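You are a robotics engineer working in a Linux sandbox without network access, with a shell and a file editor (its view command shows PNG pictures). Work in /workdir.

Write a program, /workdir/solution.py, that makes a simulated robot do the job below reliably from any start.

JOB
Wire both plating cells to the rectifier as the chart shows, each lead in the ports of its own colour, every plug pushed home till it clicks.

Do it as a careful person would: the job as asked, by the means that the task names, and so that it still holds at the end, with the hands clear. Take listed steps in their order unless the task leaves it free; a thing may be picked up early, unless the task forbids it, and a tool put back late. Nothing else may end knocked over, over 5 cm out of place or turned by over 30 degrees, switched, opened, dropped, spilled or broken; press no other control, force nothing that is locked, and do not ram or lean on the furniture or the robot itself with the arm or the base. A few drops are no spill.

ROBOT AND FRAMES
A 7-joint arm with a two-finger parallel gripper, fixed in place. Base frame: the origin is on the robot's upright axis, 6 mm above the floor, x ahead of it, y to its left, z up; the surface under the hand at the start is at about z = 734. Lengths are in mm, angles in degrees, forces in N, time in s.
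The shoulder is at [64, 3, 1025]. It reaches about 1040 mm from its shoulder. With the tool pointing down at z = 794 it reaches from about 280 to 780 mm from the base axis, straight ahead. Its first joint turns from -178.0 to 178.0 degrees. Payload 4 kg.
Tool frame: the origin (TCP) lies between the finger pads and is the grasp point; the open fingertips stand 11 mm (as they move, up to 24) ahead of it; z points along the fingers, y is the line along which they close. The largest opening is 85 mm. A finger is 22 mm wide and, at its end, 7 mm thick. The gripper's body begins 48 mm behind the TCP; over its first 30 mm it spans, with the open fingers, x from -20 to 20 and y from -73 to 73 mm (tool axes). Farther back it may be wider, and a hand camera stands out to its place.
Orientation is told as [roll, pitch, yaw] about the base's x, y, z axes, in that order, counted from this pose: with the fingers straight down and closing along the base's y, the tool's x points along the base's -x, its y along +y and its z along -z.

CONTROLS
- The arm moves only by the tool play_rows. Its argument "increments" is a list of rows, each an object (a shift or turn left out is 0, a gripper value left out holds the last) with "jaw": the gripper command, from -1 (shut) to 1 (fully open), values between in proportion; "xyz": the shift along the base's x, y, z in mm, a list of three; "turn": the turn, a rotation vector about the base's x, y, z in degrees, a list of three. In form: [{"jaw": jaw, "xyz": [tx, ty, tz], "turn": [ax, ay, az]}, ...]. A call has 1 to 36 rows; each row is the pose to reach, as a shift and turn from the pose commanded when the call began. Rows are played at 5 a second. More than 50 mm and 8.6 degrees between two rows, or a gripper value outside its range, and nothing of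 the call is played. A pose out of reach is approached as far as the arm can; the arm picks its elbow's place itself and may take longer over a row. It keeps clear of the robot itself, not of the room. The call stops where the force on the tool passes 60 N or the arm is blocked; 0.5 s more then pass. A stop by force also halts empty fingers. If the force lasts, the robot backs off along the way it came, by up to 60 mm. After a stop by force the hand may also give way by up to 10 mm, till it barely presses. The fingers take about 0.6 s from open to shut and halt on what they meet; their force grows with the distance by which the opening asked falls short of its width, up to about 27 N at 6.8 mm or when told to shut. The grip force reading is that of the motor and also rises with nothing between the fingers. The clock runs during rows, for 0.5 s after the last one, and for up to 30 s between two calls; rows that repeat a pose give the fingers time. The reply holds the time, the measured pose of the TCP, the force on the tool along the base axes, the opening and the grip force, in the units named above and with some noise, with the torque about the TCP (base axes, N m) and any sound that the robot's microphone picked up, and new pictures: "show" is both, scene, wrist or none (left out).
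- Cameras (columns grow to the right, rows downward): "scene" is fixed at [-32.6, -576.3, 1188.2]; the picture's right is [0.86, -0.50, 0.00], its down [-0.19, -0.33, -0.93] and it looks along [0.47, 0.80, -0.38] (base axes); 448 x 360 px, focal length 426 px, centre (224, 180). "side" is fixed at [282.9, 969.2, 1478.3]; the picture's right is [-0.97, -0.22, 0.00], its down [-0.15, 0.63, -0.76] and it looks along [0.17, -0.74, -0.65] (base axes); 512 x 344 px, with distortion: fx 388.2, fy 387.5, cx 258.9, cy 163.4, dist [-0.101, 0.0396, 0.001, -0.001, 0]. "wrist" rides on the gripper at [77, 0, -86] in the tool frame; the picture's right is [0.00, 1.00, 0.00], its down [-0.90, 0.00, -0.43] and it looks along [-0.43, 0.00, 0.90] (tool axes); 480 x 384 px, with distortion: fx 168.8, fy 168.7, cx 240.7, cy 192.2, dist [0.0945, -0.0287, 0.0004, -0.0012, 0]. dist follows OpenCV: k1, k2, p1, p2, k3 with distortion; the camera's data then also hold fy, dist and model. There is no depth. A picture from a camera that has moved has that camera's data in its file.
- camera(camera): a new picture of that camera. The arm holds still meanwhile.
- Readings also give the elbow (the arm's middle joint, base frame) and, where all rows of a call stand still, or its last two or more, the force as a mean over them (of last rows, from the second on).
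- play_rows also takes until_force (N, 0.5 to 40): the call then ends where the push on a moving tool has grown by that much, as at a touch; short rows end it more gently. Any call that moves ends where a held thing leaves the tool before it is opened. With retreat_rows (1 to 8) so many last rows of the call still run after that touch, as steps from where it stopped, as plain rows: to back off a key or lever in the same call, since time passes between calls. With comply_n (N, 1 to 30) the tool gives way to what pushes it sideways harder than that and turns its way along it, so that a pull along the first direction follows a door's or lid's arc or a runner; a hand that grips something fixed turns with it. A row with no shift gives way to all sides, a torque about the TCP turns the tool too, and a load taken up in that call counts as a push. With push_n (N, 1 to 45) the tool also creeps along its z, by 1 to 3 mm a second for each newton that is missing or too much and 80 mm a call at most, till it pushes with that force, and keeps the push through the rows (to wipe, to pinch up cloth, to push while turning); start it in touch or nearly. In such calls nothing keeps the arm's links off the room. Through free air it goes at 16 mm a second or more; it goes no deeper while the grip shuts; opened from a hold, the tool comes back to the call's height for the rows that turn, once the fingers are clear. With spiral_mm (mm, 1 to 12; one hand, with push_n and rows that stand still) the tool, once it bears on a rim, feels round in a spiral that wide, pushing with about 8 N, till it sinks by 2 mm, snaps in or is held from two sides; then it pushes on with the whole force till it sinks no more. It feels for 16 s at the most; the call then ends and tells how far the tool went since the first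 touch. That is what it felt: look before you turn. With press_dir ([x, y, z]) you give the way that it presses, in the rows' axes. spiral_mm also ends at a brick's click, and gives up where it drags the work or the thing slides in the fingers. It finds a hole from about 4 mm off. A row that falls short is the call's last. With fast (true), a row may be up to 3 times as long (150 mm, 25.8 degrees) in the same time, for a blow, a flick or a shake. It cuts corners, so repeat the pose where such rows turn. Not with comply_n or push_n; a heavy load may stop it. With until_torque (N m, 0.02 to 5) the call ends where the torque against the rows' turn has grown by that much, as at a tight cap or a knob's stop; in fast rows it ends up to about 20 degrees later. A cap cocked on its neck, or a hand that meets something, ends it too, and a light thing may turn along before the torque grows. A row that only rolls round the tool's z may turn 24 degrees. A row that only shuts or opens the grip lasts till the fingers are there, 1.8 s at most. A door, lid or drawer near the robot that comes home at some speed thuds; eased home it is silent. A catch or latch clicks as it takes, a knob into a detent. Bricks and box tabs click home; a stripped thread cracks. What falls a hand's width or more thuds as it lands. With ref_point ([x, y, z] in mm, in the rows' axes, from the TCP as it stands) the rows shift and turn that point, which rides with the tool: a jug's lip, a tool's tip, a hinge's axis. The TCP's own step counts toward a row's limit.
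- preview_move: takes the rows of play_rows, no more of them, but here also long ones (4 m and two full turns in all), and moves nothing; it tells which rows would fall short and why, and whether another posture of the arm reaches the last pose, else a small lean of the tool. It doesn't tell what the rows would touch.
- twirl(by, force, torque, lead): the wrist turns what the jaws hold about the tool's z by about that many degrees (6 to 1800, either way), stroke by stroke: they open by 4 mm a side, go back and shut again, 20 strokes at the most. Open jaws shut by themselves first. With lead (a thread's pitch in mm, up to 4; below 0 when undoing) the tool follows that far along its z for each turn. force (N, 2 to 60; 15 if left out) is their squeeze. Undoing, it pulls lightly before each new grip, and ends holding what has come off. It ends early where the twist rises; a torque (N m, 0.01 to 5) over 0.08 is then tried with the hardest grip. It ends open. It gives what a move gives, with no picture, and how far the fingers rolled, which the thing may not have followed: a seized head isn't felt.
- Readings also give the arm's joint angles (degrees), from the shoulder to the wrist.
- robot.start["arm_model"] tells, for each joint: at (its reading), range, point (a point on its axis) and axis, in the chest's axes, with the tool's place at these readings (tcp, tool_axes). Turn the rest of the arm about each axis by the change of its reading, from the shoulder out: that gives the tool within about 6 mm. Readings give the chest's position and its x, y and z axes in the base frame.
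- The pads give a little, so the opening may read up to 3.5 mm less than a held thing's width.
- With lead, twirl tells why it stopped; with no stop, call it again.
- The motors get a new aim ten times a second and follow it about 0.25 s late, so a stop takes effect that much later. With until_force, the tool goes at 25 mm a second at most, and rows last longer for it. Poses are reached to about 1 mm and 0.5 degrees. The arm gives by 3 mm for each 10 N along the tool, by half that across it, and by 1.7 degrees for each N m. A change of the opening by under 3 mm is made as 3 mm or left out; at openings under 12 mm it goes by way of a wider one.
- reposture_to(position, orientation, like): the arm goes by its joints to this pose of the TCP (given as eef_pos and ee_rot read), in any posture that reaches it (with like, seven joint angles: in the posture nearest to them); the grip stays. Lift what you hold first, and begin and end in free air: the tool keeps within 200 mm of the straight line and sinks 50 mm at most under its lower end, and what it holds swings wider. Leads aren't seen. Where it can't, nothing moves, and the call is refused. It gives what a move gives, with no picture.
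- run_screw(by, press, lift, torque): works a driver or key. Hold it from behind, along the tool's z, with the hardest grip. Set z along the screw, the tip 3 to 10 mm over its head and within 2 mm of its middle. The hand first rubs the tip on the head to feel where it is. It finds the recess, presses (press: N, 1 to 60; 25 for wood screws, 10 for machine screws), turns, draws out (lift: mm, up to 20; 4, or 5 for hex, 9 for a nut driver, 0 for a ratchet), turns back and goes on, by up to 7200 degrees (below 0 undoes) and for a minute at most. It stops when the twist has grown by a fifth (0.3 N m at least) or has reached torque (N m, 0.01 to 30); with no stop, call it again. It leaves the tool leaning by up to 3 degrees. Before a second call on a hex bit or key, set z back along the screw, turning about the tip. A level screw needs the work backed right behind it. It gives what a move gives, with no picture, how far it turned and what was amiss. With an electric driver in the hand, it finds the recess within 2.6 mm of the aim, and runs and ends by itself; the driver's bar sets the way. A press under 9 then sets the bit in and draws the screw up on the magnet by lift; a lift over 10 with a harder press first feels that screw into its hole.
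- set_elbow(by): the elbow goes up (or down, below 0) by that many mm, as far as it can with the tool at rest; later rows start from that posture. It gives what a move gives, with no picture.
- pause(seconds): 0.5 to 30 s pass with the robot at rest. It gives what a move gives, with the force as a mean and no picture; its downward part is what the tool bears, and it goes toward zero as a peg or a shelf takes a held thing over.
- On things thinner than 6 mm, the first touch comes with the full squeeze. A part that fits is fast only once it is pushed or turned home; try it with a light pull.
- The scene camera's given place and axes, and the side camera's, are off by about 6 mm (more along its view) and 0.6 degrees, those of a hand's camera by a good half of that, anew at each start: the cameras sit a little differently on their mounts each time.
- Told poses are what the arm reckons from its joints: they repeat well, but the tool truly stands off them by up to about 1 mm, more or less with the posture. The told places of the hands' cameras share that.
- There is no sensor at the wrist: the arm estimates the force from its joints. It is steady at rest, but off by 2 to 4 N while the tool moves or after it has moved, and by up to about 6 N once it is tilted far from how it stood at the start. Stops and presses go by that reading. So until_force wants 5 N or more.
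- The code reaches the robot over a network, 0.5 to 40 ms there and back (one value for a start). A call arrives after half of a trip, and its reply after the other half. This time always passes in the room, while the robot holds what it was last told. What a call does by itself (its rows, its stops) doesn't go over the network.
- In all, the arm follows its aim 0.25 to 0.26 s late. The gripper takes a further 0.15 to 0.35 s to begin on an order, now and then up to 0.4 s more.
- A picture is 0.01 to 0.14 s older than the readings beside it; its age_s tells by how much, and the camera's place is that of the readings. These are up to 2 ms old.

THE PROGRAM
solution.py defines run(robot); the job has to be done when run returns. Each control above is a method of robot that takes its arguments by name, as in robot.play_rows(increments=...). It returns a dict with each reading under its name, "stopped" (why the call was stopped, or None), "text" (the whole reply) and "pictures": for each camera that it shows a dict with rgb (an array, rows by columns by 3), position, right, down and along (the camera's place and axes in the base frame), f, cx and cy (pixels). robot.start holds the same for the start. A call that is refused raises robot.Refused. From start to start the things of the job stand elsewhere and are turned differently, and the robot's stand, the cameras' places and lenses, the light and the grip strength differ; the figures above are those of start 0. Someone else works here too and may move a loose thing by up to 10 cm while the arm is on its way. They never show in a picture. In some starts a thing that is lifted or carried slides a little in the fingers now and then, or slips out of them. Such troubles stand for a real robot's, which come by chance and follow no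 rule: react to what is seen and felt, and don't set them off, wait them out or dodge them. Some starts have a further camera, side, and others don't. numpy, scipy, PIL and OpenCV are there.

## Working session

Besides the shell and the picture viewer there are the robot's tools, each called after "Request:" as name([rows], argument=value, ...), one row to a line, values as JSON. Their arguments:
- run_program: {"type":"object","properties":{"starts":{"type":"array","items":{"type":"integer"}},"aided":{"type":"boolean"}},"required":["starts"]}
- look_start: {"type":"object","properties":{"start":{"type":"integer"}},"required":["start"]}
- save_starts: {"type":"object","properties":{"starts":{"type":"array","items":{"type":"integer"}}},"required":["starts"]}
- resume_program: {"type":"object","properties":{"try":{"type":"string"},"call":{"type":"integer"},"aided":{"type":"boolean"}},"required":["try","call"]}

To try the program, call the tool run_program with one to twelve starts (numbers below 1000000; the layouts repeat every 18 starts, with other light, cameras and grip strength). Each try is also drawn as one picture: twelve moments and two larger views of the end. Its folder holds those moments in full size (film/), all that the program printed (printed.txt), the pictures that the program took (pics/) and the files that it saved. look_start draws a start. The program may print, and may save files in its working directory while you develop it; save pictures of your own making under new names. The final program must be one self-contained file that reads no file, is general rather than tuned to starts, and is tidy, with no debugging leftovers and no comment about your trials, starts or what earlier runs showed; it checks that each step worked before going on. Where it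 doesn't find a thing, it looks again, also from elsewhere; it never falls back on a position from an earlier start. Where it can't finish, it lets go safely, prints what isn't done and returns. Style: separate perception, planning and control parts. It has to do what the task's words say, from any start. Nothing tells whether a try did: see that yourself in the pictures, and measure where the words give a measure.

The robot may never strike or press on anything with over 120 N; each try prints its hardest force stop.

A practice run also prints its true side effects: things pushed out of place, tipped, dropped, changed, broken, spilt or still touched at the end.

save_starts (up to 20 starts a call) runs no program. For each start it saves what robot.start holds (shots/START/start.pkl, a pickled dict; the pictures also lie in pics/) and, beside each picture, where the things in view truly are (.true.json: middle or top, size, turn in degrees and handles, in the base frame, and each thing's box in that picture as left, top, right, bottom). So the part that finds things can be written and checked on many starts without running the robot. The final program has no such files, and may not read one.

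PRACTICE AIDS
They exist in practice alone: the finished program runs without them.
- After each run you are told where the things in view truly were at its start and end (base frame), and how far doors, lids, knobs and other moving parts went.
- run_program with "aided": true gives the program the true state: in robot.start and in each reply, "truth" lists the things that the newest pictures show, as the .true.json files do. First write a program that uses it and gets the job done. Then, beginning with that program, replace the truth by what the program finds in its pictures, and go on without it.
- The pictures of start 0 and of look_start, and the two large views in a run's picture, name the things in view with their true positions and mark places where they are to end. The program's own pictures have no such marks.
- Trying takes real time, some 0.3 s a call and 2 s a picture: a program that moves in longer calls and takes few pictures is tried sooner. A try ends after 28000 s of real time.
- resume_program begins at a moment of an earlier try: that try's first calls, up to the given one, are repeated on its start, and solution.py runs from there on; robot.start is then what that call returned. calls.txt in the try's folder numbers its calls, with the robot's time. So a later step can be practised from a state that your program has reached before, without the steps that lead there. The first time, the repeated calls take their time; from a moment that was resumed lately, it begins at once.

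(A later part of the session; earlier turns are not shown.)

```bash
cd /workdir && sed -n 1,560p solution.py
```

```text
"""Wire both plating cells to the rectifier.

The chart joins each rectifier channel to the cell of the same metal, red port to
red port, black to black and yellow to yellow.  The program finds the panels and the
leads with the hand camera, takes one plug at a time, pushes it in until it clicks,
and looks over the bench again before every next step.

Parts: models, perception, planning, control, the job.  Units: mm, degrees, N.
The bench frame has its origin on the bench top below the middle of the rectifier's
panel, with x into the panel, y to the left and z up.
"""
import functools
import itertools
from dataclasses import dataclass, field

import cv2
import numpy as np
from scipy import ndimage
from scipy.optimize import least_squares, minimize
from scipy.spatial.transform import Rotation


# ======================================================================================
# Models: sizes of the things and of the hand, and a little geometry
# ======================================================================================

COLOURS = ("red", "black", "yellow")
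METALS = ("zinc", "nickel")
ROUGH_BENCH_Z = 740.0              # base frame; only to aim the first pictures

PORT_HEIGHT = 40.0
PORT_RADIUS = 12.0
RECTIFIER_PORTS = (-110.0, -70.0, -30.0, 30.0, 70.0, 110.0)
CELL_PORTS = (-44.0, 0.0, 44.0)
CELL_SEARCH_AT = (-80.0, 260.0)    # where beside the rectifier the search for a cell begins
# Boxes (low corner, high corner), from the foot of the panel's middle.
RECTIFIER_BOXES = (((0, -135, 0), (120, 135, 116)),)
CELL_BOXES = (((0, -74, 0), (112, 74, 71)), ((24, -66, 0), (112, 66, 137)),
              ((45, -66, 0), (118, 66, 174)), ((42, -92, 0), (70, 92, 4)))

# A plug's frame: origin in the middle of its body, x towards the pin.
PLUG_HALF_LENGTH = 15.0
PLUG_HALF_WIDTH = 7.0
PLUG_DIAGONAL = 19.3
PIN_TIP = 31.0
PLUG_TAIL = -25.0                  # end of the sleeve, where the cord comes out
CORD_LENGTH = 360.0
CORD_RADIUS = 2.0

TOOL_DOWN = np.diag([-1.0, 1.0, -1.0])
CAMERA_IN_TOOL = np.array([77.0, 0.0, -86.0])
CAMERA_LEAN = 25.5                 # between the hand camera's axis and the fingers
FINGER_REACH = 24.3                # fingertips ahead of the TCP when nearly shut
OPEN_FINGERTIP = (11.0, -1.8, 7.2)  # the corner that the camera sees; y counts from half the opening
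FINGER_HALF_WIDTH = 11.0
FINGER_THICKNESS = 7.5
WRIST_BEHIND_TCP = 309.5
FULL_OPENING = 85.0
UP = np.array([0.0, 0.0, 1.0])


def wrap(angle):
    return (angle + 180.0) % 360.0 - 180.0


def ahead(yaw):
    """Level unit vector(s) of a heading."""
    yaw = np.radians(yaw)
    return np.stack([np.cos(yaw), np.sin(yaw), np.zeros_like(yaw)], axis=-1)


def bearing(vector):
    return float(np.degrees(np.arctan2(vector[1], vector[0])))


def about_z(yaw):
    return Rotation.from_euler("z", yaw, degrees=True).as_matrix()


def grid(xs, ys, zs):
    """All combinations of the coordinates, without the axes that hold only one value."""
    return np.stack(np.meshgrid(xs, ys, zs, indexing="ij"), axis=-1).squeeze().astype(float)


def corners(low, high):
    return np.array(list(itertools.product(*zip(low, high))), float)


@dataclass
class Frame:
    """A frame within another one, turned by the yaw, with its x axis pointing down by the dip."""
    origin: np.ndarray
    yaw: float = 0.0
    dip: float = 0.0

    @property
    def axes(self):
        return Rotation.from_euler("yz", [self.dip, self.yaw], degrees=True).as_matrix()

    def outward(self, points):
        return np.asarray(points, float) @ self.axes.T + self.origin

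    def inward(self, points):
        return (np.asarray(points, float) - self.origin) @ self.axes


def lying_at(tail, yaw):
    """Frame of a plug that lies on the bench with its cord's end at that place."""
    return Frame(np.array([*tail[:2], PLUG_HALF_WIDTH]) - PLUG_TAIL * ahead(yaw), yaw)


def resting_height(dip):
    """Height of the middle of a plug that touches the bench with an edge or with its pin."""
    cos, sin = np.cos(np.radians(dip)), np.sin(np.radians(dip))
    return max(PLUG_HALF_WIDTH * cos + PLUG_HALF_LENGTH * abs(sin), CORD_RADIUS + PIN_TIP * sin)


@dataclass
class Pose:
    """The hand: its TCP, its heading, and how far the fingers lean forward from straight down."""
    tcp: np.ndarray
    yaw: float = 0.0
    lean: float = 0.0

    @classmethod
    def with_camera_at(cls, place, yaw, lean):
        return cls(np.asarray(place, float) - cls(UP, yaw, lean).axes @ CAMERA_IN_TOOL, yaw, lean)

    @classmethod
    def looking_at(cls, target, distance, yaw, lean):
        slant = np.radians(lean + CAMERA_LEAN)
        sight = np.sin(slant) * ahead(yaw) - np.cos(slant) * UP
        return cls.with_camera_at(target - distance * sight, yaw, lean)

    @property
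    def axes(self):
        return Rotation.from_euler("yz", [-self.lean, self.yaw], degrees=True).as_matrix() @ TOOL_DOWN

    def shifted(self, by):
        return Pose(self.tcp + by, self.yaw, self.lean)

    def at_height(self, z):
        return self.shifted((z - self.tcp[2]) * UP)

    def towards(self, other, part):
        return Pose(self.tcp + part * (other.tcp - self.tcp), self.yaw + part * (other.yaw - self.yaw),
                    self.lean + part * (other.lean - self.lean))

    def steps_to(self, other, shift, turn):
        """Evenly spaced poses up to the other one, no farther apart than the shift and turn."""
        count = max(np.linalg.norm(other.tcp - self.tcp) / shift,
                    np.hypot(other.yaw - self.yaw, other.lean - self.lean) / turn, 1.0)
        count = int(np.ceil(count))
        return [self.towards(other, (k + 1) / count) for k in range(count)]


def poses_along(waypoints, shift, turn):
    return [pose for a, b in zip(waypoints, waypoints[1:]) for pose in a.steps_to(b, shift, turn)]


@dataclass(eq=False)
class Port:
    place: np.ndarray
    colour: str
    metal: str
    unit: str
    wired: bool = False
    clicked: bool = False

    def __str__(self):
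        return f"{self.colour} port of the {self.metal} {self.unit}"

    @property
    def seat(self):
        """Frame of a plug that is home in this port."""
        return Frame(self.place - PLUG_HALF_LENGTH * ahead(0.0))


@dataclass(eq=False)
class Unit:
    """The rectifier or a cell, placed by the foot of its panel's middle."""
    foot: np.ndarray
    offsets: tuple
    shape: tuple

    @property
    def port_places(self):
        return self.foot + grid([0.0], self.offsets, [PORT_HEIGHT])

    @property
    def boxes(self):
        return [(self.foot + low, self.foot + high) for low, high in self.shape]


@dataclass
class Bench:
    """What is known of the work place."""
    frame: Frame                                                       # within the base frame
    mount: np.ndarray = field(default_factory=lambda: np.zeros(6))     # the hand camera's error
    units: list = field(default_factory=list)
    ports: list = field(default_factory=list)
    attempts: list = field(default_factory=list)                       # places where a lead was taken before

    @property
    def boxes(self):
        return [box for unit in self.units for box in unit.boxes]

    def mate(self, port):
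        """The port that the chart joins this one to."""
        return next(p for p in self.ports if p is not port and (p.colour, p.metal) == (port.colour, port.metal))

    def attempts_near(self, place):
        return sum(np.linalg.norm((place - other)[:2]) < 15.0 for other in self.attempts)


@dataclass(eq=False)
class Plug:
    """One end of a lead: loose on the bench, or home in a port."""
    colour: str
    frame: Frame
    score: float = 1.0             # how surely it was seen
    port: Port = None
    partner: "Plug" = None
    cord: np.ndarray = None        # points along the cord, from this plug on
    tilted: Frame = None           # its exact frame, if a cord keeps it from lying flat

    @property
    def place(self):
        return self.frame.origin

    @property
    def dip(self):
        return self.tilted.dip if self.tilted else 0.0

    @property
    def nose(self):
        return self.frame.outward([PLUG_HALF_LENGTH, 0.0, 0.0])

    @property
    def tail(self):
        return self.frame.outward([PLUG_TAIL, 0.0, 0.0])


@dataclass
class Grip:
    """How the fingers take something that lies along a frame's x, at the height of a plug's axis."""
    lean: float
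    along: float                   # the pads' middle
    above_bench: float             # the fingers' lowest corner
    opening: float

    def pose(self, frame):
        lean = np.radians(self.lean)
        rise = self.above_bench + FINGER_REACH * np.cos(lean) + FINGER_HALF_WIDTH * abs(np.sin(lean))
        rise -= PLUG_HALF_WIDTH
        return Pose(frame.outward([self.along - rise * np.tan(lean), 0.0, rise]), frame.yaw, self.lean)


class Trouble(Exception):
    """A step did not work."""


# ======================================================================================
# Perception
# ======================================================================================

class View:
    """A picture of the hand camera, white-balanced, that can be read at bench-frame points."""

    def __init__(self, picture, bench, tool, opening):
        self.picture, self.bench, self.tool, self.opening = picture, bench, tool, opening
        rgb = picture["rgb"].astype(np.float32)
        upper = rgb[:rgb.shape[0] // 2].reshape(-1, 3) + 1.0
        tint = np.median(upper / upper.mean(axis=1, keepdims=True), axis=0)
        self.rgb = rgb / (tint * np.median(upper))
        self.told_axes = np.array([picture["right"], picture["down"], picture["along"]], float)
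        self.free = self._beside_hand()

    @property
    def place(self):
        told = np.asarray(self.picture["position"], float)
        return self.bench.frame.inward(told + self.bench.mount[:3] @ self.told_axes)

    def project(self, points):
        error = Rotation.from_rotvec(self.bench.mount[3:], degrees=True).as_matrix()
        axes = error @ self.told_axes @ about_z(self.bench.frame.yaw)
        return self._lens((np.asarray(points, float) - self.place) @ axes.T)

    def from_tool(self, points):
        tcp, axes = self.tool
        return self.bench.frame.inward(tcp + np.asarray(points, float) @ axes.T)

    def project_from_tool(self, points):
        return self.project(self.from_tool(points))

    def _lens(self, points):
        camera = self.picture
        depth = np.maximum(points[..., 2], 1e-3)
        x, y = points[..., 0] / depth, points[..., 1] / depth
        shrink = 2.0 / np.maximum(np.hypot(x, y), 2.0)     # the lens model holds only near the picture
        x, y = x * shrink, y * shrink
        k1, k2, p1, p2, k3 = camera.get("dist", np.zeros(5))
        r2 = x * x + y * y
        gain = 1.0 + r2 * (k1 + r2 * (k2 + r2 * k3))
        u = x * gain + 2 * p1 * x * y + p2 * (r2 + 2 * x * x)
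        v = y * gain + 2 * p2 * x * y + p1 * (r2 + 2 * y * y)
        grow = 1.0 / np.maximum(shrink, 0.05)
        return np.stack([camera["f"] * u * grow + camera["cx"] - 0.5,
                         camera.get("fy", camera["f"]) * v * grow + camera["cy"] - 0.5], axis=-1)

    def _beside_hand(self):
        """Mask of the pixels that the hand itself does not cover."""
        free = np.ones(self.rgb.shape[:2], np.float32)
        gap, tip = self.opening / 2, FINGER_REACH - 13.3 * (self.opening / FULL_OPENING) ** 2.7
        parts = [corners((-14, gap - 4, tip - 40), (13, gap + 12, tip + 2)),
                 np.vstack([corners((-16, gap - 4, tip - 45), (17, gap + 22, tip - 30)),
                            corners((-20, gap + 20, tip - 56), (17, gap + 36, tip - 44)),
                            corners((-22, 2, -80), (21, 74, -68))]),
                 corners((-22, 0, -80), (22, 30, -58))]
        for part, side in itertools.product(parts, (1, -1)):
            blank_out(free, self.project_from_tool(part * [1, side, 1]))
        return free

    def beside(self, boxes, margin):
        """Mask of the pixels that neither the hand nor the boxes cover."""
        free = self.free.copy()
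        for low, high in boxes:
            spans = [np.linspace(a - margin, b + margin, 5) for a, b in zip(low, high)]
            blank_out(free, self.project(grid(*spans)))
        return free

    def read(self, points, *images):
        """Values of each image at a two-dimensional array of points."""
        pixels = self.project(points).astype(np.float32)
        return [cv2.remap(image, pixels, None, cv2.INTER_LINEAR) for image in images]


def blank_out(mask, pixels):
    cv2.fillConvexPoly(mask, cv2.convexHull(pixels.reshape(-1, 2).round().astype(np.int32)), 0.0)


def ramp(values, low, high):
    return np.clip((values - low) / (high - low), 0.0, 1.0).astype(np.float32)


def hues(rgb):
    """How red, how yellow and how blue the colours are, each from 0 to 1."""
    r, g, b = np.moveaxis(rgb, -1, 0)
    top = rgb.max(axis=-1) + 0.08
    red = ramp((r - g) / top, 0.12, 0.42) * ramp((r - 2 * g + b) / top, 0.0, 0.12)
    yellow = ramp((g - b) / top, 0.10, 0.40) * ramp((r - b) / top, 0.05, 0.2)
    blue = ramp((b - r) / top, 0.10, 0.22)
    return red, yellow, blue


def turned_grid(reach, yaw, step=1.0):
    """Coordinates along and across a heading, for a square filter kernel."""
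    span = np.arange(-reach, reach + step / 2, step)
    return np.moveaxis(Frame(np.zeros(3), yaw).inward(grid(span, span, [0.0]))[..., :2], -1, 0)


def mean_over(image, region):
    """For each cell, the image's mean over the region laid around it."""
    kernel = region.astype(np.float32)
    return cv2.filter2D(image, -1, kernel / kernel.sum(), borderType=cv2.BORDER_CONSTANT)


# ---- The rectifier, the cells and their ports ----------------------------------------

def find_rectifier(view):
    """Rough frame of the rectifier's panel, from its blue top; None if it is not in view."""
    step, (depth, half_width, height) = 5.0, RECTIFIER_BOXES[0][1]
    span = np.arange(-1000.0, 1000.0, step)
    plane = grid(span, span, [height])
    rgb, seen = view.read(plane, cv2.blur(view.rgb, (3, 3)), view.free)
    blue = hues(rgb)[2] * seen
    best_score, best = 0.55, None
    for yaw in np.arange(0.0, 180.0, 1.5):
        along, across = np.abs(turned_grid(190, yaw, step))
        top = (along < depth / 2) & (across < half_width)
        around = (along < depth / 2 + 25) & (across < half_width + 25) & ~top
        score = mean_over(blue, top) - 1.5 * mean_over(blue, around)
        if score.max() > best_score:
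            best_score, best = score.max(), (plane.reshape(-1, 3)[score.argmax()] * [1, 1, 0], yaw)
    if best is None:
        return None
    middle, yaw = best
    if ahead(yaw) @ (middle - view.place) < 0:
        yaw -= 180.0
    return Frame(middle - depth / 2 * ahead(yaw), yaw)


def panel_print(view, seen, points):
    """A panel seen from straight ahead, in 1 mm cells: its colours and how strongly it is printed on."""
    rgb, shown = view.read(points, view.rgb, seen)
    paleness = cv2.GaussianBlur(rgb.min(axis=-1), (0, 0), 0.7)
    blank = cv2.morphologyEx(paleness, cv2.MORPH_CLOSE, np.ones((35, 35), np.uint8))
    return rgb, (1.0 - paleness / (blank + 1e-3)) * shown


def find_port_row(view, seen, unit, slack):
    """Rough places of a row of discs that is spaced like the unit's ports, or None."""
    reach = max(unit.offsets) + slack + 25
    ys, zs = np.arange(-reach, reach + 1), PORT_HEIGHT + np.arange(-slack - 20, slack + 21)
    radius = np.hypot(*turned_grid(18, 0.0))
    sight = unit.foot + PORT_HEIGHT * UP - view.place

    def at_ports(image):
        return np.array([ndimage.shift(image, (-offset, 0), order=0) for offset in unit.offsets])

    best_score, best = 0.5, None
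    for depth in np.arange(-slack, slack + 1, 10.0):
        points = unit.foot + grid([0.0], ys, zs) + depth * sight / np.linalg.norm(sight)
        rgb, ink = panel_print(view, seen, points)
        ink = ramp(ink, 0.15, 0.5)
        disc = mean_over(ink, radius < PORT_RADIUS - 1) - mean_over(ink, abs(radius - PORT_RADIUS - 3.5) < 2)
        score = at_ports(0.6 * ndimage.maximum_filter(disc, 7) + 0.4 * disc).mean(axis=0)
        for hue in hues(rgb)[:2]:
            score *= at_ports(mean_over(hue, radius < PORT_RADIUS - 2)).max(axis=0) > 0.5
        if score.max() > best_score:
            middle = points.reshape(-1, 3)[score.argmax()]
            near = [np.abs(points - middle - [0, offset, 0]).max(axis=-1) < 7 for offset in unit.offsets]
            best_score, best = score.max(), [points[cells][disc[cells].argmax()] for cells in near if cells.any()]
    return best if best and len(best) == len(unit.offsets) else None


def fit_disc(view, place, seen):
    """Middle of the port's disc near a place, within the panel's plane; None unless it shows clearly."""
    turns = np.radians(np.arange(0, 360, 10))
    spokes = np.stack([0 * turns, np.cos(turns), np.sin(turns)], axis=-1)
    paleness, radius = view.rgb.min(axis=-1), PORT_RADIUS
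    for slack in (6.0, 4.0, 3.5):
        radii = radius + np.arange(-slack, slack + 0.1, 0.25)
        values, shown = view.read(place + spokes[:, None] * radii[:, None], paleness, seen)
        if shown.min() < 0.99:
            return None
        rise = np.maximum(np.diff(ndimage.gaussian_filter1d(values, 2.0, axis=1), axis=1), 0.0) ** 3
        edge = rise @ (radii[1:] - 0.125) / (rise.sum(axis=1) + 1e-12)
        terms = np.column_stack([np.ones(len(spokes)), spokes[:, 1:]])
        fit = least_squares(lambda x: terms @ x - edge, [radius, 0, 0], loss="cauchy", f_scale=0.3)
        radius, place = fit.x[0], place + [0.0, *fit.x[1:]]
        if abs(radius - PORT_RADIUS) > 2.5:
            return None
    contrast = np.median(values[:, 0]) / (np.median(values[:, -1]) + 1e-3)
    return place if np.quantile(np.abs(fit.fun), 0.85) < 0.8 and contrast < 0.75 else None


def sight_ports(view, unit, slack):
    """(view, unit, port number, pixel) for each of the unit's ports that shows clearly."""
    sight = unit.foot + PORT_HEIGHT * UP - view.place
    distance = np.linalg.norm(sight)
    if distance > 420 or sight[0] < 0.35 * distance:
        return []
    seen = view.beside([box for other in view.bench.units if other is not unit for box in other.boxes], 2.0)
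    places = find_port_row(view, seen, unit, slack) if slack else list(unit.port_places)
    discs = [fit_disc(view, place, seen) for place in places or []]
    return [(view, unit, k, view.project(disc)) for k, disc in enumerate(discs) if disc is not None]


def sight_fingertips(views):
    """(view, tool-frame point, pixel) for the inner corner of each open fingertip."""
    view = views[0]
    still = np.median([other.rgb.mean(axis=-1) for other in views], axis=0)
    span = np.arange(-12.0, 12.1, 0.2)

    def edge(points):
        profile = view.read(view.from_tool(points), still)[0].mean(axis=0)
        steepest = np.diff(profile)[14:-14].argmax() + 14
        part = profile[steepest - 14:steepest + 15]
        return np.interp((part[0] + part[-1]) / 2, np.maximum.accumulate(part), span[steepest - 14:steepest + 15])

    found = []
    for side in (1, -1):
        corner = np.array([OPEN_FINGERTIP[0], side * (view.opening / 2 + OPEN_FINGERTIP[1]), OPEN_FINGERTIP[2]])
        x, y, z = corner
        for _ in range(2):
            x += edge(grid(x + span, y + side * np.arange(2.0, 4.6, 0.5), [z]).swapaxes(0, 1))
            y -= side * edge(grid(x - np.arange(3.0, 9.0), y - side * span, [z]))
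        found.append((view, corner, view.project_from_tool([x, y, z])))
    return found


def adjust_bench(bench, sightings, fingertips=()):
    """Fit the bench frame, the cells' places and the hand camera's error to what was seen.

    Returns the typical miss in pixels.
    """
    cells = bench.units[1:]
    start = np.concatenate([bench.mount, bench.frame.origin, [bench.frame.yaw], *[c.foot[:2] for c in cells]])
    by_view = [(view, list(group)) for view, group in itertools.groupby(sightings, lambda s: s[0])]

    def misses(x):
        bench.mount, bench.frame = x[:6].copy(), Frame(x[6:9].copy(), x[9])
        for cell, foot in zip(cells, x[10:].reshape(-1, 2)):
            cell.foot = np.array([*foot, 0.0])
        places = {unit: unit.port_places for unit in bench.units}
        pixels = [view.project([places[unit][k] for _, unit, k, _ in group]) - [s[3] for s in group]
                  for view, group in by_view]
        priors = [x[:3] / 12.0, x[3:6] / 1.2, (x[6:] - start[6:]) / 100.0]
        priors += 4 * [view.project_from_tool(point) - pixel for view, point, pixel in fingertips]
        return np.concatenate([np.concatenate(pixels).ravel(), *priors])

    fit = least_squares(misses, start, loss="soft_l1", f_scale=0.3)
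    return float(np.median(np.hypot(*misses(fit.x)[:2 * len(sightings)].reshape(-1, 2).T)))


def read_ports(bench, sightings):
    """The twelve ports with their colours and metals, three to each channel and cell."""
    ring = grid([0.0], [-6.0, 0.0, 6.0], [-6.0, 6.0])
    groups = []
    for unit in bench.units:
        for first in range(0, len(unit.offsets), 3):
            places = unit.port_places[first:first + 3]
            views = [[view for view, u, k, _ in sightings if u is unit and k == first + n] for n in range(3)]
            if not all(views):
                raise Trouble("not all ports were seen")
            looks = []
            for place, shown_in in zip(places, views):
                red, yellow, _ = hues(np.array([view.read(place + ring, view.rgb)[0] for view in shown_in]))
                looks.append({"red": red.mean(), "yellow": yellow.mean(), "black": 0.0})
            colours = max(itertools.permutations(COLOURS), key=lambda order: sum(map(dict.get, looks, order)))
            groups.append((unit is bench.units[0], label_width(views[1], places[1]), places, colours))
    groups.sort(key=lambda group: group[:2])
    return [Port(place, colour, metal, "channel" if on_rectifier else "cell")
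            for (on_rectifier, _, places, colours), metal in zip(groups, itertools.cycle(METALS))
            for place, colour in zip(places, colours)]


def label_width(views, place):
    """Width of the metal's name that is printed below a middle port; zinc is the shorter word."""
    ys = np.arange(-52.0, 53.0)
    points = place + grid([0.0], ys, np.arange(-30.0, -17.0))
    ink = np.median([panel_print(view, view.free, points)[1].mean(axis=1) for view in views], axis=0)
    return float(np.ptp(ys[ink >= 0.5 * ink.max()]))


# ---- The leads -----------------------------------------------------------------------

CORD_STEP = 5.0
CORD_POINTS = int(CORD_LENGTH / CORD_STEP) + 1
LOST_LEAD_COST = 80.0
COIL_COST = 25.0                   # of a cord that reaches its plug through a coil that cannot be followed
SURELY_SEEN = 0.45                 # a plug's score


def lead_colours(view, width):
    """For each pixel, how much it looks like each of the COLOURS and like brass; dark counts up to that width."""
    rgb = cv2.GaussianBlur(view.rgb, (0, 0), 0.5)
    red, yellow, _ = hues(rgb)
    size = 2 * int(width / 2 * view.picture["f"] / view.place[2]) + 5
    light = rgb.max(axis=-1)
    ground = cv2.morphologyEx(cv2.GaussianBlur(light, (0, 0), 1.0), cv2.MORPH_CLOSE,
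                              cv2.getStructuringElement(cv2.MORPH_ELLIPSE, (size, size)))
    grey = ramp((light - rgb.min(axis=-1)) / (light + 0.08), 0.32, 0.16)
    brass = ramp((rgb[..., :2].min(axis=-1) - rgb[..., 2]) / (light + 0.08), 0.02, 0.2)
    return np.dstack([red, ramp(light / (ground + 1e-3), 0.9, 0.62) * grey, yellow, brass])


def lead_evidence(view):
    return view, lead_colours(view, 32.0), view.beside(view.bench.boxes, 3.0)
```

```bash
cd /workdir && sed -n 561,1080p solution.py
```

```text
class LeadMap:
    """The bench seen from above: where the views agree on a lead's colour, and at what height."""

    CELL = 2.0
    XS, YS = np.arange(-600.0, 80.0, CELL), np.arange(-640.0, 640.0, CELL)
    HEIGHTS = CORD_RADIUS + np.arange(-40.0, 61.0, 5.0)

    def __init__(self, views):
        self.views = views
        self.plane = grid(self.XS, self.YS, [0.0])
        self.evidence = [lead_evidence(view) for view in views]
        self.plugs = self._layer([self._flattened(*each) for each in self.evidence], PLUG_HALF_WIDTH, 0.0)
        flats = [self._flattened(view, lead_colours(view, 8.0), seen) for view, _, seen in self.evidence]
        layers = np.array([self._layer(flats, z, 0.0 if z == CORD_RADIUS else 0.8) for z in self.HEIGHTS])
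        self.cords, self.heights = layers.max(axis=0), self.HEIGHTS[layers.argmax(axis=0)]

    def _flattened(self, view, colours, seen):
        """A view laid onto the bench top: its weighted colours, and the weight."""
        colours, seen = view.read(self.plane, colours, seen)
        weight = seen * (view.place[2] / np.linalg.norm(self.plane - view.place, axis=-1)) ** 3
        return (np.dstack([np.sqrt(colours), np.ones_like(seen)]) * weight[..., None]).astype(np.float32)

    def _layer(self, flats, z, doubt):
        """The views' vote at one height; the doubt is the part of the strongest vote that is left out."""
        votes = []
        for view, flat in zip(self.views, flats):
            scale = 1.0 - z / view.place[2]
            row, column = (1.0 - scale) * self._cells(view.place)
            votes.append(cv2.warpAffine(flat, np.array([[scale, 0, column], [0, scale, row]]), flat.shape[1::-1]))
        total, left_out = np.sum(votes, axis=0), doubt * np.max(votes, axis=0)[..., :-1]
        return ((total[..., :-1] - left_out) / (total[..., -1:] - left_out + 0.03 + 0.2 * doubt)) ** 2

    def _cells(self, points):
        return np.moveaxis((points[..., :2] - [self.XS[0], self.YS[0]]) / self.CELL, -1, 0)

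    def read(self, layer, colour, points):
        return ndimage.map_coordinates(layer[..., COLOURS.index(colour)], self._cells(points), order=1)

    def fade(self, colour, cord):
        """Weaken a cord that is accounted for, so that another may cross it but is not drawn along it."""
        cells = self._cells(cord).T[:, ::-1].round().astype(np.int32)
        most = cv2.polylines(np.ones(self.cords.shape[:2], np.float32), [cells], False, 0.15, 4)
        self.cords[..., COLOURS.index(colour)] = np.minimum(self.cords[..., COLOURS.index(colour)], most)


def plug_like_spots(lead_map, colour, count):
    """Frames of the blobs that look most like a plug's body, with a cord at one end and a pin at the other."""
    image, brass = lead_map.plugs[..., COLOURS.index(colour)], lead_map.plugs[..., -1]
    yaws, scores = np.arange(-180.0, 180.0, 10.0), []
    for yaw in yaws:
        along, across = turned_grid(56, yaw, lead_map.CELL)
        across = np.abs(across)
        body = (np.abs(along) < PLUG_HALF_LENGTH - 1) & (across < PLUG_HALF_WIDTH - 1)
        shoulders = (np.abs(np.abs(along) - PLUG_HALF_LENGTH - 11) < 5) & (np.abs(across - 8) < 3)
        flanks = (np.abs(along) < PLUG_HALF_LENGTH) & (np.abs(across - PLUG_HALF_WIDTH - 7) < 2)
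        cord, beyond = (np.abs(along + 27) < 10) & (across < 2), (np.abs(along - 32) < 10) & (across < 2)
        parts = ((body, 1.0), (shoulders, -0.7), (flanks, -0.4), (cord, 0.2), (beyond, -0.2))
        kernel = sum(weight * part / part.sum() for part, weight in parts)
        pin = mean_over(brass, (np.abs(along - PIN_TIP + 8) < 5) & (across < 2))
        scores.append(cv2.filter2D(image, -1, kernel.astype(np.float32)) * (0.6 + 0.4 * np.sqrt(pin.clip(0.0))))
    score, which = np.max(scores, axis=0), np.argmax(scores, axis=0)
    spots = []
    while len(spots) < count and score.max() > 0.15:
        cell = np.unravel_index(score.argmax(), score.shape)
        spots.append(Frame(lead_map.plane[cell] + PLUG_HALF_WIDTH * UP, yaws[which[cell]]))
        score[(np.abs(spots[-1].inward(lead_map.plane)[..., :2]) < [27, 12]).all(axis=-1)] = 0.0
    return spots


def depth_inside(outline, pixels):
    """How far the pixels lie inside the convex hull of the outline's points."""
    hull = outline[cv2.convexHull(outline.astype(np.float32), returnPoints=False).ravel()]
    edges = np.roll(hull, -1, axis=0) - hull
    normals = edges[:, ::-1] * [-1, 1] / (np.linalg.norm(edges, axis=1, keepdims=True) + 1e-9)
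    return (pixels @ normals.T - (hull * normals).sum(axis=1)).min(axis=1)


class Silhouette:
    """The pixels around a plug in one view, to be compared with the plug's shape."""

    BODY = corners((-PLUG_HALF_LENGTH, -6.7, -6.5), (PLUG_HALF_LENGTH, 6.7, 6.5))
    SLEEVE = np.vstack([corners((-15, -4, -3), (-14, 4, 3)), corners((PLUG_TAIL - 8, -2, -2), (PLUG_TAIL, 2, 1))])
    PIN = corners((PLUG_HALF_LENGTH, -2, -1.5), (PIN_TIP - 1, 2, 1.5))

    def __init__(self, view, colours, seen, colour, frame, headroom):
        self.view = view
        outline = view.project(frame.outward(corners((PLUG_TAIL - 6, -13, -8), (PIN_TIP + 4, 13, 8 + headroom))))
        low, high = np.clip([outline.min(axis=0), outline.max(axis=0) + 1], 0, seen.shape[::-1]).astype(int)
        rows, columns = np.mgrid[low[1]:high[1], low[0]:high[0]].reshape(2, -1)
        pixels, values = np.column_stack([columns, rows]), colours[rows, columns]
        covered = sum(values[:, COLOURS.index(other)] for other in ("red", "yellow") if other != colour) > 0.5
        near_pin = depth_inside(view.project(frame.outward(self.PIN)), pixels) > -3
        keep = (seen[rows, columns] > 0) & (near_pin | ~covered) & (depth_inside(outline, pixels) > 0)
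        self.pixels, self.own, self.brass = pixels[keep], values[keep, COLOURS.index(colour)], values[keep, -1]
        self.outside_weight = 0.5 if colour == "black" else 1.0      # shadows are as dark as a black plug

    def shape(self, frame):
        """For each pixel, how far it shows the plug's plastic, its pin, and what lies around them."""
        body, sleeve, pin = (0.5 + 0.5 * np.tanh(depth_inside(self.view.project(frame.outward(part)), self.pixels))
                             for part in (self.BODY, self.SLEEVE, self.PIN))
        plastic = np.maximum(body, sleeve)
        return plastic, pin * (1.0 - plastic), (1.0 - pin) * (1.0 - plastic)

    def misfit(self, frame, pin_weight=2.0):
        plastic, pin, around = self.shape(frame)
        return (plastic @ (1.0 - self.own) + self.outside_weight * around @ self.own
                - pin_weight * pin @ (self.brass - 0.3))


def silhouettes(evidence, colour, frame, headroom=0.0):
    """The silhouettes at a frame in the views that show it, the nearest first."""
    patches = [Silhouette(*each, colour, frame, headroom) for each in evidence]
    return sorted((patch for patch in patches if len(patch.own) > 100),
                  key=lambda patch: np.linalg.norm(patch.view.place - frame.origin))


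def fit_plug(evidence, colour, frame):
    """The plug lying near a frame, fitted to (view, colours, seen) of some views, with a score up to 1."""
    def moved(x):
        return Frame(frame.outward([x[0], x[1], 0.0]), wrap(frame.yaw + 3.0 * x[2]))

    for _ in range(2):
        patches = silhouettes(evidence, colour, frame)[:3]
        if not patches:
            return Plug(colour, frame, 0.0)
        fit = minimize(lambda x: sum(patch.misfit(moved(x)) for patch in patches) + 0.1 * x @ x, np.zeros(3),
                       method="Nelder-Mead", options={"initial_simplex": 2.0 * np.eye(4, 3), "xatol": 0.15, "fatol": 1})
        frame = moved(fit.x)
    own, brass = np.concatenate([(patch.own, patch.brass) for patch in patches], axis=1)
    plastic, pin, around = np.concatenate([patch.shape(frame) for patch in patches], axis=1) ** 4
    contrast = own @ plastic / (plastic.sum() + 5.0) - own @ around / (around.sum() + 5.0)
    return Plug(colour, frame, contrast * (0.5 + 0.5 * ramp(brass @ pin / (pin.sum() + 0.1), 0.05, 0.3)))


def fit_tilt(evidence, plug):
    """Fit a loose plug's dip and height as well, and note them if it does not lie flat."""
    patches = silhouettes(evidence, plug.colour, plug.frame, 16.0)[:4]
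    pin_weight = 6.0 if plug.colour == "black" else 2.0              # a pin is never mistaken for a shadow

    def moved(x):
        rise = resting_height(3.0 * x[3]) + abs(x[4]) - PLUG_HALF_WIDTH
        return Frame(plug.frame.outward([x[0], x[1], rise]), wrap(plug.frame.yaw + 3.0 * x[2]), 3.0 * x[3])

    def cost(x):
        return sum(patch.misfit(moved(x), pin_weight) for patch in patches) + 0.1 * x @ x + abs(x[4])

    fits = [minimize(cost, start, method="Nelder-Mead",
                     options={"initial_simplex": start + 2.0 * np.eye(6, 5), "xatol": 0.15, "fatol": 0.5})
            for start in ([0, 0, 0, -5.0, 0], [0, 0, 0, 2.0, 0])]
    frame = moved(min(fits, key=lambda fit: fit.fun).x)
    if len(patches) > 1 and abs(frame.dip) > 3.5:
        plug.tilted, plug.frame = frame, Frame(np.array([*frame.origin[:2], PLUG_HALF_WIDTH]), frame.yaw)


def trace_cord(lead_map, plug, others):
    """Follow the cord from a plug by a beam search over smooth curves.

    Returns {plug reached, or None for an open end: (cost, points)}.
    """
    turns = np.array([0.0, -5.0, 5.0, -11.0, 11.0, -19.0, 19.0, -30.0, 30.0])
    places, yaws, costs = plug.tail[None], np.array([plug.frame.yaw + 180.0]), np.zeros(1)
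    history, ends = [], {}

    def path(index):
        points = []
        for layer, parents in reversed(history):
            points.append(layer[index])
            index = parents[index]
        return np.array([plug.tail, *reversed(points)])

    for length in np.arange(CORD_STEP, 1.1 * CORD_LENGTH, CORD_STEP):
        yaws = (yaws[:, None] + turns).ravel()
        places = np.repeat(places, len(turns), axis=0) + CORD_STEP * ahead(yaws)
        support = lead_map.read(lead_map.cords, plug.colour, places)
        costs = (costs[:, None] + (turns / 35.0) ** 2).ravel() + (1.0 - support) ** 3
        order = np.argsort(costs)
        keys = np.round(np.column_stack([places[order, :2] / 2.5, yaws[order] % 360 / 10])) @ [1e5, 1e2, 1]
        keep = order[np.sort(np.unique(keys, return_index=True)[1])[:1500]]
        places, yaws, costs = places[keep], yaws[keep], costs[keep]
        history.append((places, keep // len(turns)))
        if length == CORD_LENGTH:
            ends[None] = costs[0], path(0)
        for other in others if length > 0.15 * CORD_LENGTH else []:
            gaps, missing = np.linalg.norm((places - other.tail)[:, :2], axis=1), abs(CORD_LENGTH - length)
            smooth = (gaps / 4.0) ** 2 + (wrap(yaws - other.frame.yaw) / 25.0) ** 2 + (missing / 20.0) ** 2
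            totals = costs + np.minimum(smooth, COIL_COST + (gaps / 8.0) ** 2 + missing / 12.0)
            if other not in ends or totals.min() < ends[other][0]:
                ends[other] = totals.min(), path(totals.argmin())
    return ends


def looks_empty(lead_map, port):
    """Whether the nearest views of a port agree that no plug of its colour is in it."""
    points, shares = port.seat.outward(grid(np.arange(-34.0, -5.0, 2.0), [-1.0, 1.0], [0.0])), []
    for view, colours, _ in sorted(lead_map.evidence, key=lambda each: np.linalg.norm(each[0].place - port.place))[:3]:
        colours, seen = view.read(points, colours, view.free)
        if seen.min() > 0.99:
            shares.append(colours[..., COLOURS.index(port.colour)].mean())
    return max(shares, default=1.0) < 0.45


def gaps_between(points, others):
    """Level distances from each point to each of the others."""
    return np.linalg.norm(points[:, None, :2] - others[None, :, :2], axis=-1)


def joined(lead_map, cord, first, second=None):
    """A lead as a pair of plugs; an end that is only inferred from the cord gets the score 0."""
    second = second or Plug(first.colour, lying_at(cord[-1], bearing(cord[-1] - cord[-3])), 0.0)
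    cord = ndimage.zoom(cord, (CORD_POINTS / len(cord), 1), order=1, mode="nearest")
    cord[:, 2] = ndimage.median_filter(lead_map.read(lead_map.heights, first.colour, cord), 7)
    first.partner, first.cord, second.partner, second.cord = second, cord, first, cord[::-1]
    return first, second


def unfinished_leads(lead_map, colour, home, count):
    """At most so many leads of a colour that best explain the map, given those of their plugs that are home."""
    plugs = list(home)
    for spot in plug_like_spots(lead_map, colour, 2 * count + 3 - len(home)):
        fits = [fit_plug(lead_map.evidence, colour, Frame(spot.origin, spot.yaw + flip)) for flip in (0.0, 180.0)]
        plugs += [fit for fit in fits if fit.score > max(0.2, max(f.score for f in fits) - 0.12)]
    options = []
    for plug in plugs:
        apart = [other for other in plugs if np.linalg.norm(other.place - plug.place) > 11.0]
        for other, (cost, cord) in trace_cord(lead_map, plug, apart).items():
            ends = [end for end in (plug, other) if end]
            retraced = np.triu(gaps_between(cord, cord) < 3.0, 8).any(axis=0).sum()
            unsure = 2.0 - plug.score - (other.score if other else 0.25)
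            if sum(end in home for end in ends) < 2:
                options.append((cost + 3.0 * retraced + 40.0 * unsure, ends, cord))

    def total_cost(choice):
        ends = [end for option in choice for end in option[1]]
        if any(np.linalg.norm(a.place - b.place) < 11.0 for a, b in itertools.combinations(ends, 2)):
            return np.inf
        shared = sum((gaps_between(a[2], b[2]).min(axis=1) < 3.0).sum() for a, b in itertools.combinations(choice, 2))
        lost = count - len(choice) + sum(end not in ends for end in home)
        return sum(option[0] for option in choice) + shared + LOST_LEAD_COST * lost

    best = min((choice for n in range(count + 1) for choice in itertools.combinations(options, n)), key=total_cost)
    for plug in (end for _, ends, _ in best for end in ends if not end.port):
        fit_tilt(lead_map.evidence, plug)
    return [joined(lead_map, cord, *ends) for _, ends, cord in best]


def find_leads(lead_map, colour, bench):
    """The leads of a colour: first those with both ends home, then the others in what is left of the map."""
    home = {port: Plug(colour, port.seat, port=port) for port in bench.ports if port.wired and port.colour == colour}
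    leads = []
    for port in [port for port in home if port.unit == "cell" and bench.mate(port).wired]:
        first, second = home.pop(port), home.pop(bench.mate(port))
        leads.append(joined(lead_map, trace_cord(lead_map, first, [second])[second][1], first, second))
        lead_map.fade(colour, first.cord)
    if len(leads) < len(METALS):
        leads += unfinished_leads(lead_map, colour, list(home.values()), len(METALS) - len(leads))
    return leads


# ======================================================================================
# Planning
# ======================================================================================

CARRY_HEIGHT = 62.0                # of a held plug's axis: above the plugs that are home
LOOK_HEIGHT = 60.0                 # above a grip, for the last look
LANES = (0.0, -230.0, -300.0)      # how far out a plug may be led across the bench
DRAW_BACK = 35.0                   # takes a plug's nose out from under a cord
PORT_LEANS = (10.0, 38.0)          # the hand has room at the ports between these
LOOP_COST = 4.0                    # a cord that is laid across itself tends to draw into a kink
STAND_OFF = 12.0                   # of the pin before its port
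GRIPS = (*[Grip(lean, along, 1.2, 24.0) for along in (-4.0, -9.0) for lean in (20.0, 12.0, 28.0, 36.0)],
         Grip(10.0, -3.0, 5.0, 24.0), Grip(10.0, -9.0, 5.0, 24.0))       # the best first


# ---- Room for the hand ---------------------------------------------------------------

def hand_points(opening):
    """Tool-frame points that fill the hand's outline."""
    gap = opening / 2
    parts = (((-11, gap + 8, -12), (11, FINGER_REACH)), ((-15, gap + 18, -22), (15, -12)),
             ((-20, gap + 33, -35), (20, -20)), ((-20, 60, -55), (20, -35)), ((-20, 70, -103), (20, -55)),
             ((-38, 38, -220), (38, -85)), ((-57, 20, -122), (-35, -85)), ((40, 22, -125), (98, -80)),
             ((0, 46, -165), (80, -145)))
    boxes = [((x0, -half, z0), (x1, half, z1)) for (x0, half, z0), (x1, z1) in parts]
    return np.vstack([grid(*[np.linspace(a, b, int((b - a) / 14) + 2) for a, b in zip(*box)]).reshape(-1, 3)
                      for box in boxes])


def distance_to_boxes(points, boxes):
    low, high = np.swapaxes(boxes, 0, 1)
    outside = np.maximum(np.maximum(low - points[:, None], points[:, None] - high), 0.0)
    return float(np.sqrt((outside ** 2).sum(axis=-1).min()))


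def by_lane(start, end, lane):
    """Waypoints that cross the bench no nearer to the panels than the lane's x."""
    return [start, *[pose.shifted(min(lane - pose.tcp[0], 0.0) * ahead(0.0)) for pose in (start, end)], end]


class Room:
    """Where the hand can go: the arm's reach, and the fixed things in the way."""

    HAND = hand_points(24.0)

    def __init__(self, bench, shoulder):
        self.bench, self.shoulder = bench, shoulder
        size = np.array([PLUG_HALF_LENGTH - PLUG_TAIL, PLUG_HALF_WIDTH, PLUG_HALF_WIDTH])
        self.boxes = bench.boxes + [((port.place - size) * [1, 1, 0], port.place + size * [0, 1, 1])
                                    for port in bench.ports if port.wired]

    def reaches(self, pose):
        wrist = pose.tcp - WRIST_BEHIND_TCP * pose.axes[:, 2] - self.shoulder
        return 260.0 < np.linalg.norm(wrist) < 700.0 and abs(pose.yaw - bearing(wrist)) < 115.0

    def clearance(self, pose, held=np.zeros((0, 3))):
        return distance_to_boxes(pose.tcp + np.vstack([self.HAND, held]) @ pose.axes.T, self.boxes)

    def clearance_along(self, waypoints, held=np.zeros((0, 3))):
        return min(self.clearance(pose, held) for pose in poses_along(waypoints, 15.0, 10.0))

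    def admits(self, pose):
        """Whether the hand can come down to this pose from above."""
        return self.reaches(pose) and self.reaches(pose.shifted(LOOK_HEIGHT * UP)) and self.clearance(pose) > 3.0

    def viewpoint(self, target, distance, yaw, lean):
        """A pose within reach that looks at the target, as near to the given heading and lean as may be."""
        changes = itertools.product(range(-60, 61, 10), range(-24, 37, 3))
        poses = (Pose.looking_at(np.asarray(target, float), distance, yaw + turn, lean + tilt)
                 for turn, tilt in sorted(changes, key=lambda change: abs(change[0]) + 2 * abs(change[1])))
        return next((pose for pose in poses if self.reaches(pose) and self.clearance(pose) > 15.0), None)

    def way_over(self, start, end):
        """Waypoints for the empty hand, high enough to pass over everything."""
        for height in range(85, 260, 25):
            way = [pose.at_height(max(pose.tcp[2], height)) for pose in (start, end)]
            if self.clearance_along(way) >= 15.0:
                break
        return [*way, end]

    def way_round(self, start, end, held, lane):
        """Waypoints for carrying a plug low over the bench and round the cells, in that lane if it can be."""
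        options = []
        for x, lean in itertools.product((lane, -110.0, -150.0, -190.0), (end.lean, 8.0)):
            way = by_lane(start, end, x)
            way[1].lean = way[2].lean = lean
            length = sum(np.linalg.norm(a.tcp - b.tcp) for a, b in zip(way, way[1:]))
            short = sum(not self.reaches(pose) for pose in poses_along(way, 40.0, 20.0))
            tight = max(10.0 - self.clearance_along(way, held), 0.0)
            cost = length + 4.0 * max(x - lane, 0.0) + 5.0 * abs(lean - end.lean) + 50.0 * tight ** 2 + 300.0 * short
            options.append((cost, way[1:]))
        return min(options, key=lambda option: option[0])[1]


# ---- How a lead follows the hand -----------------------------------------------------

LINKS = 18
STIFFNESS, PLUG_FRICTION = 8500.0, 17.0       # both in terms of one link's friction on the bench
LOOSE_CURL = 2.0                              # the squared bends of a lead that lies in a narrow U


def chain_of(plug):
    """A lead as a chain of complex points: this plug's nose, the links of the cord, the other nose."""
    part = np.linspace(0.0, 1.0, len(plug.cord))
    near_gap, far_gap = plug.tail - plug.cord[0], plug.partner.tail - plug.cord[-1]
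    cord = plug.cord + np.outer(1.0 - part, near_gap) + np.outer(part, far_gap)
    cord = np.interp(np.linspace(0.0, 1.0, LINKS + 1), part, cord @ [1, 1j, 0])
    return np.array([plug.nose @ [1, 1j, 0], *cord, plug.partner.nose @ [1, 1j, 0]])


def bends(chain):
    return np.diff(np.unwrap(np.angle(np.diff(chain))))


def coils(plug):
    """How many full turns will be left in the cord when both plugs face the panels."""
    turning = np.degrees(bends(chain_of(plug)).sum()) + plug.frame.yaw - plug.partner.frame.yaw
    return abs(turning) // 360.0


def lead_from(chain, colour, ports):
    """The first plug of the lead that lies along a chain, with its ends in those ports."""
    lengths = np.linspace(0.0, CORD_LENGTH, CORD_POINTS)
    flat = np.interp(lengths, np.linspace(0.0, CORD_LENGTH, LINKS + 1), chain[1:-1])
    sag = ramp(lengths, 155.0, 25.0)
    raised = np.maximum(sag * bool(ports[0]), sag[::-1] * bool(ports[1]))
    cord = np.column_stack([flat.real, flat.imag, CORD_RADIUS + (PORT_HEIGHT - CORD_RADIUS) * raised])
    plugs = []
    for (nose, tail), port, points in zip((chain[:2], chain[:-3:-1]), ports, (cord, cord[::-1])):
        frame = port.seat if port else lying_at(points[0], np.angle(nose - tail, deg=True))
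        plugs.append(Plug(colour, frame, port=port, cord=points))
    plugs[0].partner, plugs[1].partner = plugs[::-1]
    return plugs[0]


def follow(chain, way, anchored):
    """A springy chain that slides on the bench, once its first link has gone along with the hand's way.

    Returns its points and its strain, the sum of the squares of what its joints were bent by.
    """
    lengths, rest = np.abs(np.diff(chain)), np.unwrap(np.angle(np.diff(chain)))
    count = np.arange(len(lengths))
    friction = np.where(count < len(count) - 2, 1.0, 500.0 if anchored else PLUG_FRICTION)
    joints = np.diff(np.eye(len(count)), axis=0)
    spring, outer = STIFFNESS * joints.T @ joints, np.maximum.outer(count, count)
    held, angles = chain[0] - way[0].tcp @ [1, 1j, 0], rest.copy()
    for pose in poses_along(way, 20.0, 12.0):
        turn = np.radians(pose.yaw - way[0].yaw)
        first, angles[0] = pose.tcp @ [1, 1j, 0] + held * np.exp(1j * turn), rest[0] + turn
        for _ in range(4):
            links = lengths * np.exp(1j * angles)
            slid = first + np.cumsum(links) - chain[1:]
            drag, swing = friction / (np.abs(slid) + 0.01), (1j * links).conj()
            slope = (swing * np.cumsum((drag * slid)[::-1])[::-1]).real + spring @ (angles - rest)
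            curve = np.outer(swing, swing.conj()).real * np.cumsum(drag[::-1])[::-1][outer] + spring
            angles[1:] -= np.clip(np.linalg.solve(curve[1:, 1:], slope[1:]), -0.3, 0.3)
        chain = first + np.cumsum(np.append(0.0, lengths * np.exp(1j * angles)))
    return chain, float((np.diff(angles - rest) ** 2).sum())


def predict(plug, link, way, port=None):
    """The plug as it will lie, and the cord's strain, after that link of its lead is moved; link 0 is the plug."""
    chain = chain_of(plug)
    near, near_strain = follow(chain[link + 1::-1], way, False) if link else (chain[:0], 0.0)
    far, far_strain = follow(chain[link:], way, bool(plug.partner.port))
    chain = np.append(near[:1:-1], far)
    strain = min(near_strain + far_strain, 2.0) + 0.4 * max((bends(chain) ** 2).sum() - LOOSE_CURL, 0.0)
    return lead_from(chain, plug.colour, (port, plug.partner.port)), strain


# ---- Taking hold ---------------------------------------------------------------------

def plug_outline(plug):
    """Points on the top of a plug."""
    body = grid(np.arange(-15.0, 16.0, 5.0), [-5.0, 5.0], [PLUG_HALF_WIDTH]).reshape(-1, 3)
    return plug.frame.outward(np.vstack([body, grid([-20.0, 20.0, 25.0, 29.0], [0.0], [CORD_RADIUS])]))


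@functools.lru_cache(maxsize=512)
def lead_outline(plug):
    """Points on the top of a plug's whole lead."""
    return np.vstack([plug_outline(plug), plug.cord + CORD_RADIUS * UP, plug_outline(plug.partner)])


def other_leads(plug, leads):
    return [lead[0] for lead in leads if plug not in lead]


def things_around(plug, link, leads):
    """Points of all that the fingers must keep off when they take that link of a plug's lead."""
    along = np.linspace(0.0, CORD_LENGTH, len(plug.cord)) - (link - 0.5) * CORD_LENGTH / LINKS
    ends = (plug.partner, plug) if link else (plug.partner,)
    return np.vstack([plug.cord[np.abs(along) > 50.0] + CORD_RADIUS * UP, *map(plug_outline, ends),
                      *map(lead_outline, other_leads(plug, leads))])


def intrusion(grip, frame, things):
    """How deep the points reach into the space that the fingers need for a grip; 0 if they keep clear."""
    x, y, z = frame.inward(things).T
    lean = np.radians(abs(grip.lean))
    from_heel = np.sign(grip.lean) * (x - grip.along) + FINGER_HALF_WIDTH / np.cos(lean)
    sole = grip.above_bench + np.clip(from_heel - 4.0, 0.0, 22.0) * np.tan(lean)
    depth = np.minimum(FINGER_HALF_WIDTH + 5.0 - np.abs(x - grip.along),
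                       grip.opening / 2 + FINGER_THICKNESS + 4.0 - np.abs(y))
    on_top = (np.abs(y) < PLUG_HALF_WIDTH) | (z + frame.origin[2] > sole)
    return float(depth[on_top].max(initial=0.0))


def crossed(plug, things, rear):
    """Whether something lies across a plug, between that place along it and the pin's tip."""
    x, y, _ = plug.frame.inward(things).T
    return bool(((x > rear) & (x < PIN_TIP + 4.0) & (np.abs(y) < PLUG_HALF_WIDTH + 1.0)).any())


def levelling_lean(plug, lean):
    """The lean at a port that best levels a plug that was taken with the given lean."""
    return float(np.clip(lean + plug.dip, *PORT_LEANS))


def levelling_grips(plug):
    """The grips with which a plug can be held about as level as is possible, the best first."""
    slants = [abs(grip.lean + plug.dip - levelling_lean(plug, grip.lean)) for grip in GRIPS]
    return [GRIPS[k] for k in np.argsort(slants, kind="stable") if slants[k] < min(slants) + 5.0]


def free_grip(plug, leads, room):
    """The best grip for plugging in that takes the plug and nothing else, or None; after a failure, the next best."""
    things, failures = things_around(plug, 0, leads), room.bench.attempts_near(plug.place)
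    grips = [grip for grip in levelling_grips(plug)
             if intrusion(grip, plug.frame, things) < 1.5 and room.admits(grip.pose(plug.frame))]
    return grips[failures % len(grips)] if grips and failures < 2 and plug.score > SURELY_SEEN else None


@functools.lru_cache(maxsize=4096)
def weaving(plug, other):
    """How close behind a plug another lead crosses its cord, from 0 to 1."""
    crossings = gaps_between(plug.cord[:30], lead_outline(other)).min(axis=1) < CORD_STEP
    return float((crossings * np.linspace(1.0, 0.0, 30)).max())


@functools.lru_cache(maxsize=4096)
def towing(plug, result, other):
    """How far a move that leaves the plug as the result could tow another lead that touches its cord."""
    before, after = chain_of(plug), chain_of(result)
    touching = np.abs(before[:, None] - lead_outline(other) @ [1, 1j, 0]).min(axis=1) < 12.0
    return float((np.abs(after - before) * touching).max())


@functools.lru_cache(maxsize=4096)
def crowding(plug, other):
    """How likely another lead is to be in the way at a plug, up to about 3; tall things count from farther off."""
    points = lead_outline(other)
    x, y, _ = plug.frame.inward(points).T
    gap, tall = np.hypot(np.maximum(np.abs(x + 4.0) - 12.0, 0.0), y), ramp(points[:, 2], 6.0, 13.0)
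    return float(((2.0 + tall) * ramp(gap - 14.0 * tall, 30.0, 6.0)).max()) + 0.5 * weaving(plug, other)


def looped(plug):
    """Whether a plug's cord crosses itself, or has lost some of its length in a coil."""
    gaps = gaps_between(plug.cord, plug.cord)
```

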